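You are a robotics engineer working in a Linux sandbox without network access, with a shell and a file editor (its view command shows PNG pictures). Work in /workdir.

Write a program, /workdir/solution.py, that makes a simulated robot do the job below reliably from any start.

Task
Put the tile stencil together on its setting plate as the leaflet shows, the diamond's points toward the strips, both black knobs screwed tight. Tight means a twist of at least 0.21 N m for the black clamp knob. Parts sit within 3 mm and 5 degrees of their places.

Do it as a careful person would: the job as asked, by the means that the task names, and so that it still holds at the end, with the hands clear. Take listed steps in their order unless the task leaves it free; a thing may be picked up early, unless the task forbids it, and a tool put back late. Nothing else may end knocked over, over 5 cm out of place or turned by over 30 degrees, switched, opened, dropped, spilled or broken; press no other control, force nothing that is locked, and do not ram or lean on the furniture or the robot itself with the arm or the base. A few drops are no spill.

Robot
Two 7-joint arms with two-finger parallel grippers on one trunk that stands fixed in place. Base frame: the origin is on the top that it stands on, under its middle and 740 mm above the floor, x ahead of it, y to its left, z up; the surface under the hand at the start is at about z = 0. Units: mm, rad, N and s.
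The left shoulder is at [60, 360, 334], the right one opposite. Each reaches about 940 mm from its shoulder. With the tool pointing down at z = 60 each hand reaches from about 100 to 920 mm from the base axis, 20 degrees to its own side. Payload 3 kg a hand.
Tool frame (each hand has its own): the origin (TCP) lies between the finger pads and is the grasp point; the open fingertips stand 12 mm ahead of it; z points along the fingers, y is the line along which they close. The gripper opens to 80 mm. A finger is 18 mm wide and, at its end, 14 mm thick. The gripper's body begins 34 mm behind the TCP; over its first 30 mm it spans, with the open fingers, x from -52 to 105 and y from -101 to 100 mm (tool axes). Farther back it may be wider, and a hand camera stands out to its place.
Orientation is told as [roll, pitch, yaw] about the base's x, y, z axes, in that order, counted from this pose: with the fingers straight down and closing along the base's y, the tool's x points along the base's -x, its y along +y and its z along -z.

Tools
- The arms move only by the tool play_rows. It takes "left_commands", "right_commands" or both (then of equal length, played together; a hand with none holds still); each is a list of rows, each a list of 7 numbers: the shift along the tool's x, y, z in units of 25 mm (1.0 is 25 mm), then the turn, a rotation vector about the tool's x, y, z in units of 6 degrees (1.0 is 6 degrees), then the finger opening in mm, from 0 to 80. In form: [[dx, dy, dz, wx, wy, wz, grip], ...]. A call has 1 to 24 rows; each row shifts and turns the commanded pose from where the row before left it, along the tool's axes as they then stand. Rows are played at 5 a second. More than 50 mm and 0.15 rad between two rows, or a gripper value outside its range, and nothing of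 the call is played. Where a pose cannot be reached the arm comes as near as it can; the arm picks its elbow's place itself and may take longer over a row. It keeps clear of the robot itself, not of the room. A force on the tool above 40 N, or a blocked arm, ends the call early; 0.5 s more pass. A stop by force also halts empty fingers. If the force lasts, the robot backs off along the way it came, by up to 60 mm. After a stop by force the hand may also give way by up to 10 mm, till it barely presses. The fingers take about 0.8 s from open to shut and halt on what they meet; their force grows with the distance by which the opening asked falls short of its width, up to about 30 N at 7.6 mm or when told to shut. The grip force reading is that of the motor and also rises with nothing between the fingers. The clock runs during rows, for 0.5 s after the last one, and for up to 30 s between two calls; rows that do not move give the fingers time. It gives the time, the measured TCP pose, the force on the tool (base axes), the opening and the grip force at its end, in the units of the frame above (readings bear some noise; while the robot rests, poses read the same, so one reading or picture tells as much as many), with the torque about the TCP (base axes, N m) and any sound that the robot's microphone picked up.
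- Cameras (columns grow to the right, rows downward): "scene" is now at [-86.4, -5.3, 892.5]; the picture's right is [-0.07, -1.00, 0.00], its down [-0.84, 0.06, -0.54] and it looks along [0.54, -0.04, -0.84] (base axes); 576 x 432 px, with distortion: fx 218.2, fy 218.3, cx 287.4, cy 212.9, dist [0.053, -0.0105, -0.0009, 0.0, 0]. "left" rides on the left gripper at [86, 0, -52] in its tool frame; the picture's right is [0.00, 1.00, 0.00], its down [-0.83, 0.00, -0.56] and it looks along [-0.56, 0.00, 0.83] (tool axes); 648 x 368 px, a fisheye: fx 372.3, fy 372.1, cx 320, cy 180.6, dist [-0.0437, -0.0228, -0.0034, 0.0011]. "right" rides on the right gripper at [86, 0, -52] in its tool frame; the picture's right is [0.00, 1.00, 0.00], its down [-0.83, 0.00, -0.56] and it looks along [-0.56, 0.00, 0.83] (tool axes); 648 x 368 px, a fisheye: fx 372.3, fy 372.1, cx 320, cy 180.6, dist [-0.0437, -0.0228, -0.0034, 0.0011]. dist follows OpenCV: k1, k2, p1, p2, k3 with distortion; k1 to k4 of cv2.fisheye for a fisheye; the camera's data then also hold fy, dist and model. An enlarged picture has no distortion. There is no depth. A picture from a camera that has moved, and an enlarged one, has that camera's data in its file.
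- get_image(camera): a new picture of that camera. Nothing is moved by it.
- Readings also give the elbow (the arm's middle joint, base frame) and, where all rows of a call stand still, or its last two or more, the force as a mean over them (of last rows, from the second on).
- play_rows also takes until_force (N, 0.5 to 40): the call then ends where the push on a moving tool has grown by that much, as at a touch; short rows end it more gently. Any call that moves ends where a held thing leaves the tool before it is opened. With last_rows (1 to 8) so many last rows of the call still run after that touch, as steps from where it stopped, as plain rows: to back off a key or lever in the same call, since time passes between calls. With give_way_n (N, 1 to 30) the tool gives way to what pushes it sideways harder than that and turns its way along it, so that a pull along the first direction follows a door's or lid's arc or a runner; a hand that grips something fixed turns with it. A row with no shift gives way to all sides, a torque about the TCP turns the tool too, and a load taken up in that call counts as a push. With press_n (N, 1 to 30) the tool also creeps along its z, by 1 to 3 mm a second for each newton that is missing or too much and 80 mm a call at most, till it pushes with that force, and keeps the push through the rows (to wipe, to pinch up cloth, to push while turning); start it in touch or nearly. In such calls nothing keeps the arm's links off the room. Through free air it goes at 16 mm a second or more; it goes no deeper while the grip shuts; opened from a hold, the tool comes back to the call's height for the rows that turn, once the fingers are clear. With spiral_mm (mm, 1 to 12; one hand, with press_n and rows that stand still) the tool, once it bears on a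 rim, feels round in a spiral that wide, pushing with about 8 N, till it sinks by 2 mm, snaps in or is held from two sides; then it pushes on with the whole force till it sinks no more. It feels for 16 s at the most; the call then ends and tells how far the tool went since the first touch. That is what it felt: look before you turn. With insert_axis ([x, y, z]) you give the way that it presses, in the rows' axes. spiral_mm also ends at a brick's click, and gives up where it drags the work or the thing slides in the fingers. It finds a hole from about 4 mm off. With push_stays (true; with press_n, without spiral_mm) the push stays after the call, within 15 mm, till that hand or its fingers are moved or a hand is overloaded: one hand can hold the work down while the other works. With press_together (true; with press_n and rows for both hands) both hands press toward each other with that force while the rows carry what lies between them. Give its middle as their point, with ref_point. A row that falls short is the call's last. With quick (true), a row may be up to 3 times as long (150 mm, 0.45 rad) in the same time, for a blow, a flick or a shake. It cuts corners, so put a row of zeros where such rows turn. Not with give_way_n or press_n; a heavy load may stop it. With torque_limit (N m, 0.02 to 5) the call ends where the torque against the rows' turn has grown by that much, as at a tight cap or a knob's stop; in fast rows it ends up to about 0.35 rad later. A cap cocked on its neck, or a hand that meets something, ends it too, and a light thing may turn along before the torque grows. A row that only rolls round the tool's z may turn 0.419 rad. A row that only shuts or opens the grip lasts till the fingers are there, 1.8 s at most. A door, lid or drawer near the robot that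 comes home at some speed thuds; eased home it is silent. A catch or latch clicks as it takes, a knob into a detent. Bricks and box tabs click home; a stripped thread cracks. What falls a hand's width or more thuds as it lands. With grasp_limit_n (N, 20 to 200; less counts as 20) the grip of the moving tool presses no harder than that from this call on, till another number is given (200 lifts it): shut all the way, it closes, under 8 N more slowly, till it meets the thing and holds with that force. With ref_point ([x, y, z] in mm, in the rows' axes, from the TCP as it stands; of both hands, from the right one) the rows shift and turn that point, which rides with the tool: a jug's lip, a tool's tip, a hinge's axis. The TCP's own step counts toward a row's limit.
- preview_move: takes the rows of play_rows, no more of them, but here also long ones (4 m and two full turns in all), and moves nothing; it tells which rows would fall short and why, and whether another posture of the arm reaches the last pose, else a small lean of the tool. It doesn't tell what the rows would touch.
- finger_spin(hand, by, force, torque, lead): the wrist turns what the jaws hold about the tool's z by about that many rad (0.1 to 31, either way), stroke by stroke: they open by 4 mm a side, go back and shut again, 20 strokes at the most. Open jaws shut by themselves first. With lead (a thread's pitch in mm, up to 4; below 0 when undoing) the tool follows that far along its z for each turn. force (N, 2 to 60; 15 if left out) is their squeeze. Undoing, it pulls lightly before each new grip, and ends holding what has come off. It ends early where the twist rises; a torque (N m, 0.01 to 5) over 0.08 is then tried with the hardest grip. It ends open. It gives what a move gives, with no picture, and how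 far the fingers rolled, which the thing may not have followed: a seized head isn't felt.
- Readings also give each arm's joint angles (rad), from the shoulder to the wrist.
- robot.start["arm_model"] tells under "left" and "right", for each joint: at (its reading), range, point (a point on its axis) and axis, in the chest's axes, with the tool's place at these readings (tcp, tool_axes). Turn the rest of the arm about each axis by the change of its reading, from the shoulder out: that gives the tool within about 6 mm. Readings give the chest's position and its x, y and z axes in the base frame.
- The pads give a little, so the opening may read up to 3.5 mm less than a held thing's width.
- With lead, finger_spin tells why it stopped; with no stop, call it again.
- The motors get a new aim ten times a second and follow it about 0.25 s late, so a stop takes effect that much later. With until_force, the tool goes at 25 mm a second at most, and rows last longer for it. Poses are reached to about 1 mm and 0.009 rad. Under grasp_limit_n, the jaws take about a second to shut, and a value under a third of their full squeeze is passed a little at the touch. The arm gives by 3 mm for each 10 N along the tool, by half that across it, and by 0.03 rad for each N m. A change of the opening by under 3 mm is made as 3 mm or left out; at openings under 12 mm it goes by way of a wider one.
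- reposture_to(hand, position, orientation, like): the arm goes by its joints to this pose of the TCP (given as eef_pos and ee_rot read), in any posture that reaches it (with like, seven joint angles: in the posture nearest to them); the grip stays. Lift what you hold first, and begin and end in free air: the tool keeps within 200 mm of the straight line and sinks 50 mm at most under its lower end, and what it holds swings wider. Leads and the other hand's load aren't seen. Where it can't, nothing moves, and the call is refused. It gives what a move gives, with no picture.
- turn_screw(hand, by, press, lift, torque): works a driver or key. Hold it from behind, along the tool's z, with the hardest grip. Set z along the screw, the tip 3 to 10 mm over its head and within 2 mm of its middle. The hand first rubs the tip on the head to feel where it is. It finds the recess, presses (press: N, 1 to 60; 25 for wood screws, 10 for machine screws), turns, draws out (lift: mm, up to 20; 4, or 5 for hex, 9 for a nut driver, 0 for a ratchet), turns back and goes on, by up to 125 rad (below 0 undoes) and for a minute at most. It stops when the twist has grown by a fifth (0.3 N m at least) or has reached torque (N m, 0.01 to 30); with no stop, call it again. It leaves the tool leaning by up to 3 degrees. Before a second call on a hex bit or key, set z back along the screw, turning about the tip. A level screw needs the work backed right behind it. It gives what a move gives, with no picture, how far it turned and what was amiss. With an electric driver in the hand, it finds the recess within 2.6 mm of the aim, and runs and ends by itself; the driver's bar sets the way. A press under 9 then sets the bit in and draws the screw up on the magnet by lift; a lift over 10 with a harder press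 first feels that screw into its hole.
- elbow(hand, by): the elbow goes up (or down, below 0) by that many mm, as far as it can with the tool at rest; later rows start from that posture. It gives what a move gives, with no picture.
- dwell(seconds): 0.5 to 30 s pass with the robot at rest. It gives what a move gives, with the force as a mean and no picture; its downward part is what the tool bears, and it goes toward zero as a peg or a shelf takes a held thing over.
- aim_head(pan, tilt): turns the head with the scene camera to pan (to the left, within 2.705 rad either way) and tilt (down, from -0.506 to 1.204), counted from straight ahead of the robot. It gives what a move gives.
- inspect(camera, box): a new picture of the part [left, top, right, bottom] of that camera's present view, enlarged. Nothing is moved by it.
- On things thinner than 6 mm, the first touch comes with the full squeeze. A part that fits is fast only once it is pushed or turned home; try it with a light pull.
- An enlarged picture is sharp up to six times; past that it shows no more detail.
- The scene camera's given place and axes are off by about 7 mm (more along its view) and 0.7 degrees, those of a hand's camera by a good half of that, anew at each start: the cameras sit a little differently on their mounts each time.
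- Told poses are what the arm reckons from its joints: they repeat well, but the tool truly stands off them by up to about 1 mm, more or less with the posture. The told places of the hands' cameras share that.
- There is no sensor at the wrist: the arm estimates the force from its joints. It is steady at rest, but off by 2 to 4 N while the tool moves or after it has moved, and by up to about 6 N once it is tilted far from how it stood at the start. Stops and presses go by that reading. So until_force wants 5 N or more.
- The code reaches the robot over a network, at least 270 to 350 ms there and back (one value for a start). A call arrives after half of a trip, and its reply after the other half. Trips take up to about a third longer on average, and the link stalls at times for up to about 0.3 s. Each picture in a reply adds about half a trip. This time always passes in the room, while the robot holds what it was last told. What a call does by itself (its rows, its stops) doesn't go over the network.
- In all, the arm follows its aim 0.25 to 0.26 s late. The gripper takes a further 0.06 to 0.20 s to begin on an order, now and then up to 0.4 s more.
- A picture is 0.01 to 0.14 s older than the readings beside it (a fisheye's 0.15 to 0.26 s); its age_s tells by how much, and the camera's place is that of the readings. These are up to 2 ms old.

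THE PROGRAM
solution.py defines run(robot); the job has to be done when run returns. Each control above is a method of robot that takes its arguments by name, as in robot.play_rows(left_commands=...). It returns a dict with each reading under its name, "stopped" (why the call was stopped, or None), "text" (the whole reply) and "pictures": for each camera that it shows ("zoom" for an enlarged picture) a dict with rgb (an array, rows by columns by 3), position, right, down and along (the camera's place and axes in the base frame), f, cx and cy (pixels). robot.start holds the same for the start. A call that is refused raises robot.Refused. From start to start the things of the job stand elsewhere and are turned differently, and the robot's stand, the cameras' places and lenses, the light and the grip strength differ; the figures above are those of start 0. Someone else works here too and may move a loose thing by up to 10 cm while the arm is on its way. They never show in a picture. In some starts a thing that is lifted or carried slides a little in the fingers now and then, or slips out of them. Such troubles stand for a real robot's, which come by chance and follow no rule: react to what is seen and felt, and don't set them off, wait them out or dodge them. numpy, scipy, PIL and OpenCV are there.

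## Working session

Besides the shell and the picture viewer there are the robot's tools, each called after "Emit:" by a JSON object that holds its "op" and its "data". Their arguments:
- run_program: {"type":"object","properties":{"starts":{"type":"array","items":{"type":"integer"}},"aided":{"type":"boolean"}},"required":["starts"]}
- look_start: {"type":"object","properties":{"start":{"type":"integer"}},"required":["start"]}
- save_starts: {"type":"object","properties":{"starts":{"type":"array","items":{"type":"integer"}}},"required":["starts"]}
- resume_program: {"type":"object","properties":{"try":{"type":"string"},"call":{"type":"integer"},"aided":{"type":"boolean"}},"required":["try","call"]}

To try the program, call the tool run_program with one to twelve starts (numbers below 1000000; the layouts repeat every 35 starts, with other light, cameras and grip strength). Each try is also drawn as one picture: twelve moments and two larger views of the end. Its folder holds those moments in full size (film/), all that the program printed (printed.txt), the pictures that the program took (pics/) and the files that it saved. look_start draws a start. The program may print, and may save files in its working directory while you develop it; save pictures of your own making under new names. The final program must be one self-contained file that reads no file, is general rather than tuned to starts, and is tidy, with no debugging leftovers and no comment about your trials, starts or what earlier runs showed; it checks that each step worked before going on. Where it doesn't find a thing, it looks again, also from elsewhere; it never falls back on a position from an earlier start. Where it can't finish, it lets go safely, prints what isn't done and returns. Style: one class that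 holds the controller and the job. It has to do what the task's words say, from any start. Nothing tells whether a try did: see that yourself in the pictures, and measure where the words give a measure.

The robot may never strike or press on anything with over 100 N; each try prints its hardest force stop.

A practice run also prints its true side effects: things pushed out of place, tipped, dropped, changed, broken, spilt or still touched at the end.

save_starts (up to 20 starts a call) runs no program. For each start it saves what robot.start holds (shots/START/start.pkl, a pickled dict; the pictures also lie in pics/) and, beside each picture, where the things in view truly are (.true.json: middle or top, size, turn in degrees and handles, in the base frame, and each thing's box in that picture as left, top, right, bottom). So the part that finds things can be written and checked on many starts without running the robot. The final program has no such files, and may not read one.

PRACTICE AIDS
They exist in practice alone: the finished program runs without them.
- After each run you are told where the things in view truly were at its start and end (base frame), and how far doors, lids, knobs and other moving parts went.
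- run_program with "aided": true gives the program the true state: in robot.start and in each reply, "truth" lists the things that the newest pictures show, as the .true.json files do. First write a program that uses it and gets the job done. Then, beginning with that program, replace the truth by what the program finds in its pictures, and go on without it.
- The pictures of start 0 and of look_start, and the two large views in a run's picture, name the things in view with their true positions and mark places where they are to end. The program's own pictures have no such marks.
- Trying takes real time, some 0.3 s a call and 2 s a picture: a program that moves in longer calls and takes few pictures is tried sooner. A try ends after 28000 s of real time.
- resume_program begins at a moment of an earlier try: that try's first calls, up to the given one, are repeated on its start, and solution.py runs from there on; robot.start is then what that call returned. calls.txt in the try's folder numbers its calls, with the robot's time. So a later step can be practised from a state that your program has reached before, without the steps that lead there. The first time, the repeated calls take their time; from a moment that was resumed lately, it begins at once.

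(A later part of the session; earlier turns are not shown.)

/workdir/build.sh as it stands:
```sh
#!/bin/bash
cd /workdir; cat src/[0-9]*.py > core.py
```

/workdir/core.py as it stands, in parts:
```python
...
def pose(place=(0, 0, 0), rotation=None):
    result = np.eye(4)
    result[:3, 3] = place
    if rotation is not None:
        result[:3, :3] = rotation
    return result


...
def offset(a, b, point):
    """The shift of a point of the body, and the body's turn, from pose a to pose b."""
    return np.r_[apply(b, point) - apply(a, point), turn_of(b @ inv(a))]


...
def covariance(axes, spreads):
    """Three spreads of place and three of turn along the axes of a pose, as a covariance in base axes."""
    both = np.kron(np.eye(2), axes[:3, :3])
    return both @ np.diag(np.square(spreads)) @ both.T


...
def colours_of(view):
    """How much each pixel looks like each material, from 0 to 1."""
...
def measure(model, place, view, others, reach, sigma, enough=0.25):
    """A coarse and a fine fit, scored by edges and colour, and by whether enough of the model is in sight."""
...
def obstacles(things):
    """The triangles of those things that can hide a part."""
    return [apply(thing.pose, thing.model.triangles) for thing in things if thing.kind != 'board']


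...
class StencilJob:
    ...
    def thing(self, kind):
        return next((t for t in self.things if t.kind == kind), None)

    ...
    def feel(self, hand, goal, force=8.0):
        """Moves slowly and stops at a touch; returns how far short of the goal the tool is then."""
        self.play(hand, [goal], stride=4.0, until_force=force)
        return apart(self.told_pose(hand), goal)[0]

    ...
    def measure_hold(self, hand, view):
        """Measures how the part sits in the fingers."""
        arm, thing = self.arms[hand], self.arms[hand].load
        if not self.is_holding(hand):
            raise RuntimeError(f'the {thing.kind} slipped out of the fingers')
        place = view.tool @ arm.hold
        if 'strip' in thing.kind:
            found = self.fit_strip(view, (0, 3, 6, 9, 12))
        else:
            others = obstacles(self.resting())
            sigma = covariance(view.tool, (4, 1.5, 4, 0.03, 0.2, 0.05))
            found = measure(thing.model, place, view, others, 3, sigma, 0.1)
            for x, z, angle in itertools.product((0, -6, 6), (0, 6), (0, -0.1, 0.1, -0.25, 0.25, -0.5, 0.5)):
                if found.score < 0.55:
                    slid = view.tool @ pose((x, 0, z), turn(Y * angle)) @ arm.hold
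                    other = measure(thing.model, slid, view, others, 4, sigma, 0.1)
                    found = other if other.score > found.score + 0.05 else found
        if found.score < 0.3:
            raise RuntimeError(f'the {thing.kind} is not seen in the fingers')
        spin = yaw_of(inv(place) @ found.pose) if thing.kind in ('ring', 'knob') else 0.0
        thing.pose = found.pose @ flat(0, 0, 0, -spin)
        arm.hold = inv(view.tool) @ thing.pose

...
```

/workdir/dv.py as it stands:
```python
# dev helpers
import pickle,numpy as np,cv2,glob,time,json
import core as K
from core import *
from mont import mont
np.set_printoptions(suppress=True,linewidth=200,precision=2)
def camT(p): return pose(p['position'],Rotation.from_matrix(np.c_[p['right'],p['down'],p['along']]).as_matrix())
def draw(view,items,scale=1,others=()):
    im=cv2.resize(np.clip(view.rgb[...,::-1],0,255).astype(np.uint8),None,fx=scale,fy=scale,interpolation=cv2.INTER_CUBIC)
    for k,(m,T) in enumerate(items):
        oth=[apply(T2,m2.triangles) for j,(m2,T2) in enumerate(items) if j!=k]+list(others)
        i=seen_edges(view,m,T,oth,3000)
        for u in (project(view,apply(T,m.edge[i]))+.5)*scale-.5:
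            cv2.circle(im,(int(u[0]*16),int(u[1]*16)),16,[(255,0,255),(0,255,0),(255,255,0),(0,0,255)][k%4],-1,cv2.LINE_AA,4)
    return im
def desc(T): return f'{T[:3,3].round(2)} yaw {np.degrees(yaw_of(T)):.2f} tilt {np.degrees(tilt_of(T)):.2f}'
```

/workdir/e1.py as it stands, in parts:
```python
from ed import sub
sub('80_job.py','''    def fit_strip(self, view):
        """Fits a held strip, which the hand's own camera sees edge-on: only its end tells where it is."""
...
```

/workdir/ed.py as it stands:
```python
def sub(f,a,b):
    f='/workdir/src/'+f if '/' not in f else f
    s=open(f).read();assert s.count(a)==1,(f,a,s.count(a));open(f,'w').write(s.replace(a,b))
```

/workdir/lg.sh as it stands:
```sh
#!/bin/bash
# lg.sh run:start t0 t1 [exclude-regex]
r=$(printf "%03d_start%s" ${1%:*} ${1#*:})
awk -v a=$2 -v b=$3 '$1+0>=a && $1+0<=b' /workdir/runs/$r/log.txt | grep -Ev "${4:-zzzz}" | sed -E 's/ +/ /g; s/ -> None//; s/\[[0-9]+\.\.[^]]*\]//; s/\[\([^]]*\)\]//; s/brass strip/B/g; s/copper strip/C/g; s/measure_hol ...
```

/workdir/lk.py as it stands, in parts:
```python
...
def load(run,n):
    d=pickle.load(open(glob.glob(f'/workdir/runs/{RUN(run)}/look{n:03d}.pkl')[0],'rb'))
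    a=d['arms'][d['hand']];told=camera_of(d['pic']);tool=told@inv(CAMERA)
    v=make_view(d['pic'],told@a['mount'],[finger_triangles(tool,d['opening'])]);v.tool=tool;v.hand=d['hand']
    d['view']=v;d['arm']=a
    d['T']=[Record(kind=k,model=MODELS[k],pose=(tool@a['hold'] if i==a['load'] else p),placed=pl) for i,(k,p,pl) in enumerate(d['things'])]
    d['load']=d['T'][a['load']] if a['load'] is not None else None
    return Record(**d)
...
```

```bash
cd /workdir; cat ev.sh; grep -n -B12 -A10 "finger_spin.*force\|play_rows.*40 N\|above 40" runs/030_start78/log.txt | grep -v "measure_base\|look \(left\|right\)" | cut -c1-420 | head -60
```

```text
#!/bin/bash
# ev.sh run:start  = events only
r=$(printf "%03d_start%s" ${1%:*} ${1#*:})
grep -E "PROVOKED|held thing left|= hand_over|drag_clear [a-z]* ?[a-z]*\(|search [a-z]|RAISED|= locate.*(err [3-9]|err [1-9][0-9]| t[1-9][0-9]+$)|measure_twice|passed its limit|Traceback|ValueError|feel_round|press_home [lr]|tighten knob|REFUSED" /workdir/runs/$r/log.txt | grep -Ev "(travel|insert|install|line_up|examine|measure_hold) RAISED.*(left the tool)|(insert|install|line_up|examine|take) RAISED.*(seen in|not where)|install RAISED.*(no way|missed|met some|not go in|through)" | awk -v a=${2:-0} -v b=${3:-99999} '$1+0>=a && $1+0<=b' | sed -E 's/ +/ /g; s/brass strip/B/g; s/copper strip/C/g; s/RAISED (Setback|RuntimeError)//; s/; the commanded.*//; s/\[[0-9.]+s\]//; s/play_rows stopped in//; s/(\.[0-9])([,) ])/\2/g' | cut -c1-${W:-110}
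558- 669.7        measure_hold left view85 -> None hold(-0.2,-0.1,18.9 y120.0 t179.7) world(352.2,237.5,79.2 y60.4 t0.3) n1 met 0.65 col 0.96 sh 0.67 
561- 672.2        measure_hold left view86 -> None hold(0.1,-0.2,18.7 y120.0 t179.6) world(351.4,237.3,59.7 y60.3 t0.2) n1 met 0.66 col 0.97 sh 0.67 
564- 674.7        measure_hold left view87 -> None hold(0.2,-0.2,18.7 y120.0 t179.5) world(351.3,237.3,60.0 y60.3 t0.2) n1 met 0.68 col 0.97 sh 0.67 
567- 677.2        measure_hold left view88 -> None hold(0.2,-0.2,18.7 y120.0 t179.6) world(352.4,238.2,58.8 y60.3 t0.4) n1 met 0.66 col 0.97 sh 0.67 
569- 677.2     = line_up  -> True  
570: 677.2     # 398 play_rows stopped in row 4 (left hand): the force on the tool passed its limit at 40 N (the readings are from after the  |  
571- 679.5      feel left (352.1,237.8,63.3 y-179.7 t179.5) -> 5.73 at(352.4,238.2,69.0 y-179.7 t179.3) F[0.5, 1.0, -2.9] 
572- 679.5   = insert  -> True  
573- 679.5   screw left knob(352.1,237.7,44.6 y60.3 t0.1)
574- 679.5     # 399 finger_spin None |  [('stops so far', '1, the hardest at 40 N'), ('fingers rolled', 19.373), ('strokes', 7)]
575- 744.7     # 400 finger_spin None |  [('stops so far', '1, the hardest at 40 N'), ('fingers rolled', 16.057), ('strokes', 6)]
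576- 807.8     # 401 finger_spin the twist at the wrist rose to the torque asked for |  [('stops so far', '1, the hardest at 40 N'), ('fingers rolled', 2.583), ('strokes', 3)]
577- 835.4      set_grip left 40.50 -> 39.60  
578- 837.5   confirm knob(352.1,237.7,44.6 y60.3 t0.1) [24..(88.0,0.0,26.0 y-15.0 t0.0)] left (352.4,238.2,69.0 y-179.7 t179.3)
579- 847.1      travel left (351.6,237.8,144.0 y-179.7 t179.3) -> True  
```

```bash
cd /workdir; grep -n "RAISED" runs/030_start79/log.txt runs/030_start81/log.txt | grep " install \|^[^ ]* *[0-9.]* install" | cut -c1-200; grep -h -B14 -A6 "measure_hold RAISED.*not seen" runs/030_start79/log.txt | cut -c1-230
```

```text
runs/030_start79/log.txt:94: 209.4 install RAISED RuntimeError('the left arm did not get through: stopped in row 5 (left hand): the held thing left the tool; the commanded pose is now the measured one
runs/030_start79/log.txt:137: 253.2 install RAISED RuntimeError('the brass strip slipped out of the fingers')
runs/030_start79/log.txt:281: 396.9 install RAISED RuntimeError('the copper strip is not seen in the fingers')
runs/030_start81/log.txt:55: 157.5 install RAISED RuntimeError('the right arm did not get through: stopped in row 9 (right hand): the held thing left the tool; the commanded pose is now the measured o
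runs/030_start81/log.txt:91: 196.2 install RAISED RuntimeError('the right arm did not get through: stopped in row 5 (right hand): the held thing left the tool; the commanded pose is now the measured o
runs/030_start81/log.txt:350: 496.3 install RAISED RuntimeError('the right arm did not get through: stopped in row 3 (right hand): the held thing left the tool; the commanded pose is now the measured 
runs/030_start81/log.txt:547: 693.8 install RAISED RuntimeError('the fingers met something on the way to the diamond')
 378.7   approach copper strip(303.9,415.0,12.3 y-89.9 t0.1) [(-24.0,0.0,0.0 y90.0 t0.0),(-24.0,0.0,0.0 y-90.0 t0.0)]
 382.8      travel left (303.8,437.6,73.8 y-89.9 t150.1) [(303.9,415.2,34.7 y-89.9 t150.1),(303.8,432.7,85.1 y-89.9 t150.1)] -> True  
 382.8   = approach  -> plan[left copper strip(303.9,415.0,12.3 y-89.9 t0.1) tool(303.9,415.2,34.7 y-89.9 t150.1) grasp(-0.3,0.0,22.5 y-0.0 t150.0)]  
 382.8   take plan[left copper strip(303.9,415.0,12.3 y-89.9 t0.1) tool(303.9,415.2,34.7 y-89.9 t150.1) grasp(-0.3,0.0,22.5 y-0.0 t150.0)]
 386.5      feel left (303.9,415.2,34.7 y-89.9 t150.1) -> 1.45 at(303.9,415.2,34.7 y-89.9 t150.1) F[-2.0, -0.6, 0.6] 
 388.2      set_grip left 0.00 -> 2.50  
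 388.2      look left -> view52 call 212 tool(303.7,415.3,35.1 y-89.9 t150.1) q[-0.71  0.16  0.34  2.91  1.02  0.51  0.2 ] F[-2.1, -0.9, 0.6] 
 388.2      gauge_strip left -> None hold(-10.9,0.2,20.1 y-0.2 t149.9) n1 met 0.87 col 0.58 sh 0.58 
 391.2      look left -> view53 call 214 tool(303.7,433.1,79.5 y-89.9 t150.1) q[-0.74 -0.05  0.29  2.95  0.83  0.67  0.35] F[-0.7, -0.3, -2.0] 
 391.2      measure_hold left view53 -> None hold(-10.8,0.3,20.2 y-0.4 t149.9) world(303.3,432.4,56.7 y-89.7 t0.5) n5 met 0.86 col 0.56 sh 0.58 
 391.2   insert left [(-24.0,0.0,0.0 y90.0 t0.0),(-24.0,0.0,0.0 y-90.0 t0.0)]
 396.9      travel left (405.3,206.1,83.6 y-173.5 t150.2) [(405.3,206.1,41.6 y-173.5 t150.2)] -> True  
 396.9     line_up left (-24.0,0.0,0.0 y-90.0 t0.0)
 396.9        look left -> view54 call 217 tool(405.4,206.2,83.1 y-173.3 t150.3) q[-0.33  0.3   0.63  2.47  0.05  0.89  0.4 ] F[-0.8, -1.3, 0.9] 
 396.9       measure_hold RAISED RuntimeError('the copper strip is not seen in the fingers')
 396.9     line_up RAISED RuntimeError('the copper strip is not seen in the fingers')
 396.9   insert RAISED RuntimeError('the copper strip is not seen in the fingers')
 396.9 install RAISED RuntimeError('the copper strip is not seen in the fingers')
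 399.4 put_down left
 406.2    travel left (413.2,-91.2,59.9 y89.6 t149.9) [(413.2,-91.2,34.9 y89.6 t149.9)] -> True  
 406.2   # 222 play_rows stopped in row 8 (left hand): the force on the tool changed by as much as was asked; the commanded pose now li |  
```

```bash
cd /workdir; cat > t25.py <<'E'
from lk import *
ims=[]
for run,n in (('30:79',53),('30:79',54)):
    d=load(run,n);c=colours_of(d.view)
    ims.append(np.hstack([d.pic['rgb'][...,::-1],(np.dstack([c['black'],c['brass'],c['copper']])*255).astype(np.uint8)]))
    print(d.pic['rgb'][20:300:25,322])
cv2.imwrite('v/a.png',np.vstack(ims))
E
python3 t25.py; W=170 ./ev.sh 30:79; W=170 ./ev.sh 30:81; grep -h "hold" runs/030_start76/log.txt | sed -n 12,24p | cut -c1-170
```

```text
[[155 118  88]
 [169 127  95]
 [153 105  76]
 [233 167 102]
 [231 164 101]
 [141  94  65]
 [153 108  80]
 [133  91  64]
 [128  85  58]
 [123  83  56]
 [ 97  62  39]
 [ 56  37  25]]
[[156 138 124]
 [238 236 234]
 [241 238 234]
 [114  79  45]
 [235 227 215]
 [243 233 219]
 [241 230 214]
 [229 214 196]
 [142 118  80]
 [184 170 153]
 [151 135 122]
 [ 56  40  32]]
 207 # 106  row 5 (left hand): the held thing left the tool
 209 take ('the left arm did not get through: stopped in row 5 (left hand): the held thing left the tool
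 253 insert ('the B slipped out of the fingers')
 253 install ('the B slipped out of the fingers')
 269 measure_twice score 0.67 (431,185,18 y-83 t0)
 282 measure_twice score 0.68 (431,185,18 y-83 t0)
 396 measure_hold ('the C is not seen in the fingers')
 465 search ring
 755 measure_twice score 0.60 (528,464,10 y-56 t9)
 153 # 79  row 9 (right hand): the held thing left the tool
 167 measure_twice score 0.61 (421,54,17 y84 t2)
 178 measure_twice score 0.66 (421,54,17 y84 t2)
 193 # 102  row 5 (right hand): the held thing left the tool
 207 measure_twice score 0.66 (377,115,23 y-92 t3)
 220 measure_twice score 0.65 (377,116,23 y-92 t3)
 421 search ring
 493 # 276  row 3 (right hand): the held thing left the tool
 693 take ('the fingers met something on the way to the diamond')
 302.3        measure_hold left view33 -> None hold(-3.9,-0.2,22.3 y-0.0 t179.9) world(378.9,158.7,43.2 y82.6 t0.2) n5 met 0.60 col 0.82 sh 0.66 
 325.2      gauge_strip left -> None hold(-6.8,-0.1,21.7 y179.9 t165.0) n1 met 0.60 col 0.98 sh 0.58 
 328.2      measure_hold left view37 -> None hold(-6.6,-0.6,21.8 y180.0 t164.9) world(355.8,405.4,59.8 y-90.0 t1.1) n5 met 0.66 col 0.99 sh 0.57 
 333.8        measure_hold left view38 -> None hold(-6.6,-0.0,21.8 y179.9 t165.0) world(358.1,185.1,60.7 y-7.5 t0.8) n5 met 0.60 col 0.83 sh 0.58 
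 336.3        measure_hold left view39 -> None hold(-6.8,-0.2,21.7 y180.0 t165.0) world(358.3,185.9,43.3 y-7.1 t0.1) n5 met 0.57 col 0.83 sh 0.58 
 338.9        measure_hold left view40 -> None hold(-6.5,-0.2,21.8 y-180.0 t165.0) world(358.0,185.0,43.0 y-7.6 t0.2) n5 met 0.60 col 0.87 sh 0.57 
 362.9      gauge_strip left -> None hold(-10.8,-0.4,20.5 y0.1 t150.2) n1 met 0.76 col 0.96 sh 0.66 
 365.9      measure_hold left view44 -> None hold(-10.8,-0.6,20.5 y0.2 t150.2) world(302.9,431.7,56.3 y-89.9 t0.7) n5 met 0.73 col 0.96 sh 0.66 
 372.0        measure_hold left view45 -> None hold(-10.9,-0.4,20.5 y-0.1 t150.2) world(351.1,137.7,61.0 y173.0 t0.1) n5 met 0.73 col 0.91 sh 0.68 
 374.4        measure_hold left view46 -> None hold(-10.9,-0.6,20.5 y-0.0 t150.2) world(351.9,137.4,43.1 y172.4 t0.4) n5 met 0.74 col 0.87 sh 0.66 
 406.6      measure_hold left view49 -> None hold(-4.3,-0.2,24.7 y-15.5 t165.0) world(310.7,-24.9,59.9 y165.2 t0.6) n1 met 0.70 col 1.00 sh 0.99 
 414.2        measure_hold left view50 -> None hold(-4.4,-0.1,26.2 y-15.5 t165.2) world(313.7,215.1,60.6 y172.5 t0.7) n1 met 0.72 col 0.96 sh 0.99 
 416.6        measure_hold left view51 -> None hold(-4.5,-0.1,26.3 y-15.5 t165.1) world(313.5,215.0,43.4 y172.5 t0.1) n1 met 0.68 col 0.99 sh 0.99 
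```

View /workdir/v/a.png

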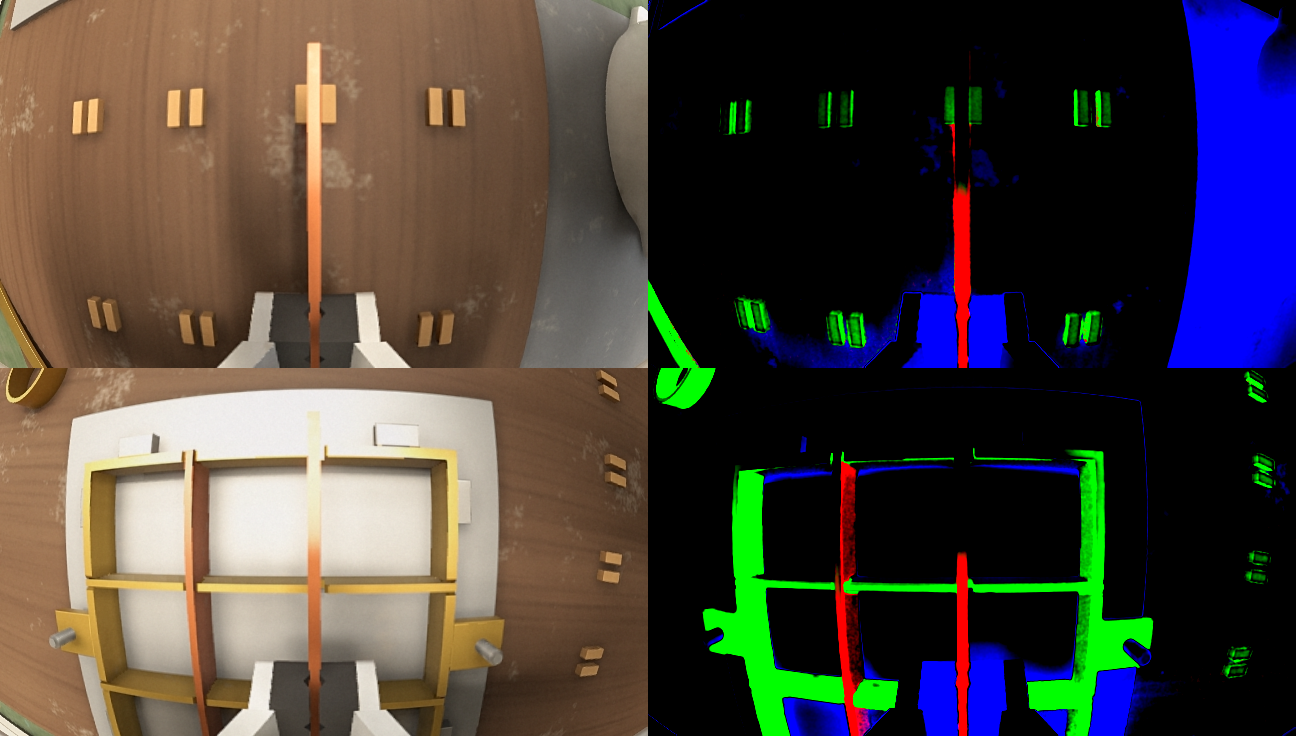

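```bash
cd /workdir; cat > t27.py <<'E'
from lk import *
d=load('30:79',54);place=d.view.tool@d.arm['first_hold']
for z in (0,3,6,9,12):
    p=place@pose(-Z*z);r=measure(d.load.model,p,d.view,obstacles(t for t in d.T if t is not d.load),1.5,covariance(p,(0.6,0.5,0.1,0.008,0.001,0.008)));print(z,r.met,r.colour,r.share,offset(p,r.pose,d.load.model.centre).round(2))
E
python3 t27.py; ./lg.sh 30:81 670 730 | cut -c1-200
```

```text
0 0.4894808744556149 0.4696291410963843 0.582535782464259 [ 0.02 -0.08  0.   -0.   -0.   -0.  ]
3 0.46101876940490943 0.4806075650588424 0.5796709002879373 [ 0.01 -0.1   0.    0.    0.   -0.  ]
6 0.4351424788699792 0.5225760763644267 0.6119325206909567 [ 0.05 -0.12  0.    0.    0.    0.  ]
9 0.41409397206017373 0.5543317148187877 0.62792146777506 [ 0.   -0.16  0.    0.    0.   -0.  ]
12 0.3908001679890055 0.5767636240263341 0.6469037810098791 [ 0.02 -0.18  0.    0.    0.   -0.  ]
 690.1 travel left (164.1,-198.5,75.0 y22.9 t167.0)  -> True 
 690.1 = approach -> plan[left diamond(181.7,-204.5,8.0 y-68.5 t25.1) tool(172.8,-203.5,31.1 y22.9 t167.0) grasp(0.0,1.9,24.7 y90.0 t165.0)] 
 690.1 take plan[left diamond(181.7,-204.5,8.0 y-68.5 t25.1) tool(172.8,-203.5,31.1 y22.9 t167.0) grasp(0.0,1.9,24.7 y90.0 t165.0)]
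 693.8 feel left (172.8,-203.5,31.1 y22.9 t167.0) -> 3.74 at(172.8,-203.5,31.1 y22.9 t167.0) F[0.7, -1.2, 2.4] 
 693.8 take RAISED RuntimeError('the fingers met something on the way to the diamond')
 693.8 install RAISED RuntimeError('the fingers met something on the way to the diamond')
 695.2 set_grip left 49.00 -> 49.00 
 698.6 set_grip left 49.00 -> 49.00 
 700.7 install diamond 
 700.7 examine diamond 
 703.1 travel left (178.3,-187.2,104.4 y20.3 t167.7) -> True 
 703.1 look left -> view89 call 417 q[ 0.62 0.47 0.66 2.3 -0.52 0.32 -1.09] F[0.2, -1.2, 2.4] 
 703.1 locate diamond(181.7,-204.5,8.0 y-68.5 t25.1) view89
 703.1 sightings diamond(181.7,-204.5,8.0 y-68.5 t25.1) view89 25 ->  score 0.76 (180.0,-203.9,8.2 y-68.9 t25.4) sh0.84 
 703.1 = locate diamond(179.5,-204.3,7.4 y-68.9 t25.4) 
 703.1 sightings knob(266.3,-253.1,12.1 y170.1 t0.7) view89 15 ->  score 0.98 (265.6,-253.4,12.5 y126.7 t0.5) sh0.46 
 703.1 observe knob(266.3,-253.1,12.1 y170.1 t0.7) view89 knob(265.7,-253.8,12.0 y-36.2 t0.5) 
 703.1 sightings knob(156.4,-260.1,0.0 y-103.8 t0.5) view89 15 ->  score 0.97 (155.4,-258.7,0.7 y-2.4 t0.0) sh0.71 
 703.1 observe knob(156.4,-260.1,0.0 y-103.8 t0.5) view89 knob(154.8,-259.3,-0.0 y149.2 t0.0) 
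 703.1 = examine -> diamond(179.5,-204.3,7.4 y-68.9 t25.4) [1.1s]
 703.1 approach diamond(179.5,-204.3,7.4 y-68.9 t25.4) 
 706.4 travel left (174.3,-193.5,74.6 y19.9 t168.0)  -> True 
 706.4 = approach -> plan[left diamond(179.5,-204.3,7.4 y-68.9 t25.4) tool(172.4,-202.6,30.6 y19.9 t168.0) grasp(0.0,3.7,24.0 y90.0 t150.0)] 
 706.4 take plan[left diamond(179.5,-204.3,7.4 y-68.9 t25.4) tool(172.4,-202.6,30.6 y19.9 t168.0) grasp(0.0,3.7,24.0 y90.0 t150.0)]
 710.1 feel left (172.4,-202.6,30.6 y19.9 t168.0) -> 1.65 at(172.4,-202.6,30.6 y19.9 t168.0) F[1.4, 1.3, 1.4] 
 711.9 set_grip left 0.00 -> 30.20 
 714.3 look left -> view90 call 424 q[ 0.74 0.54 0.55 2.25 -0.57 0.29 -1.06] F[1.3, -1.0, 0.1] 
 714.3 mh view90 hold(11.7,0.1,22.0 y90.1 t145.6) world(183.4,-195.2,56.4 y-69.3 t29.4) n1 met 0.91 col 0.98 sh 0.50 
 714.3 insert left 
 721.1 travel left (256.8,53.3,85.3 y45.4 t145.6) -> True 
 723.5 travel left (355.3,152.8,85.2 y45.4 t145.6)  -> True 
 723.5 line_up left (0.0,0.0,0.0 y45.0 t0.0)
 723.5 look left -> view91 call 430 q[-0.2 0.18 0.62 2.67 0.76 0.7 -2.6 ] F[0.5, -0.3, -0.2] 
 723.5 mh view91 hold(10.8,0.2,21.8 y90.0 t148.7) world(351.6,151.3,60.3 y-44.0 t3.4) n1 met 0.75 col 0.98 sh 0.54 
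 723.5 mb view91 -> True frame(353.7,151.8,18.5 y-90.2 t0.0) n1 met 0.67 col 0.89 sh 0.34 
 725.9 look left -> view92 call 432 q[-0.17 0.23 0.61 2.67 0.71 0.61 -2.58] F[1.1, 0.4, 1.4] 
 725.9 mh view92 hold(11.1,0.2,21.5 y89.9 t148.6) world(354.1,152.2,43.0 y-45.3 t0.3) n1 met 0.71 col 0.99 sh 0.54 
 725.9 mb view92 -> True frame(353.8,151.8,18.5 y-90.1 t0.1) n1 met 0.65 col 0.84 sh 0.25 
 728.4 look left -> view93 call 434 q[-0.16 0.23 0.61 2.67 0.7 0.6 -2.56] F[0.9, -0.2, 1.8] 
 728.4 mh view93 hold(11.1,0.2,21.5 y90.0 t148.7) world(353.7,151.8,42.8 y-45.4 t0.2) n1 met 0.70 col 0.99 sh 0.54 
 728.4 mb view93 -> True frame(353.8,151.7,18.6 y-90.2 t0.1) n1 met 0.66 col 0.83 sh 0.24 
 728.4 = line_up -> True 
```

```bash
cd /workdir; python3 - <<'E'
from ed import sub
sub('80_job.py','''        if found.score < 0.3:
            raise RuntimeError(f'the {thing.kind} is not seen''','''        if found.score < 0.3 and found.met < 0.43:   # glare may take the colour away, but leaves most edges
            raise RuntimeError(f'the {thing.kind} is not seen''')
sub('60_ctrl.py','stride=4.0, until_force=force','stride=2.5, until_force=force')
E
./build.sh; cp core.py old/core_031.py
```

```text
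(no output)
```

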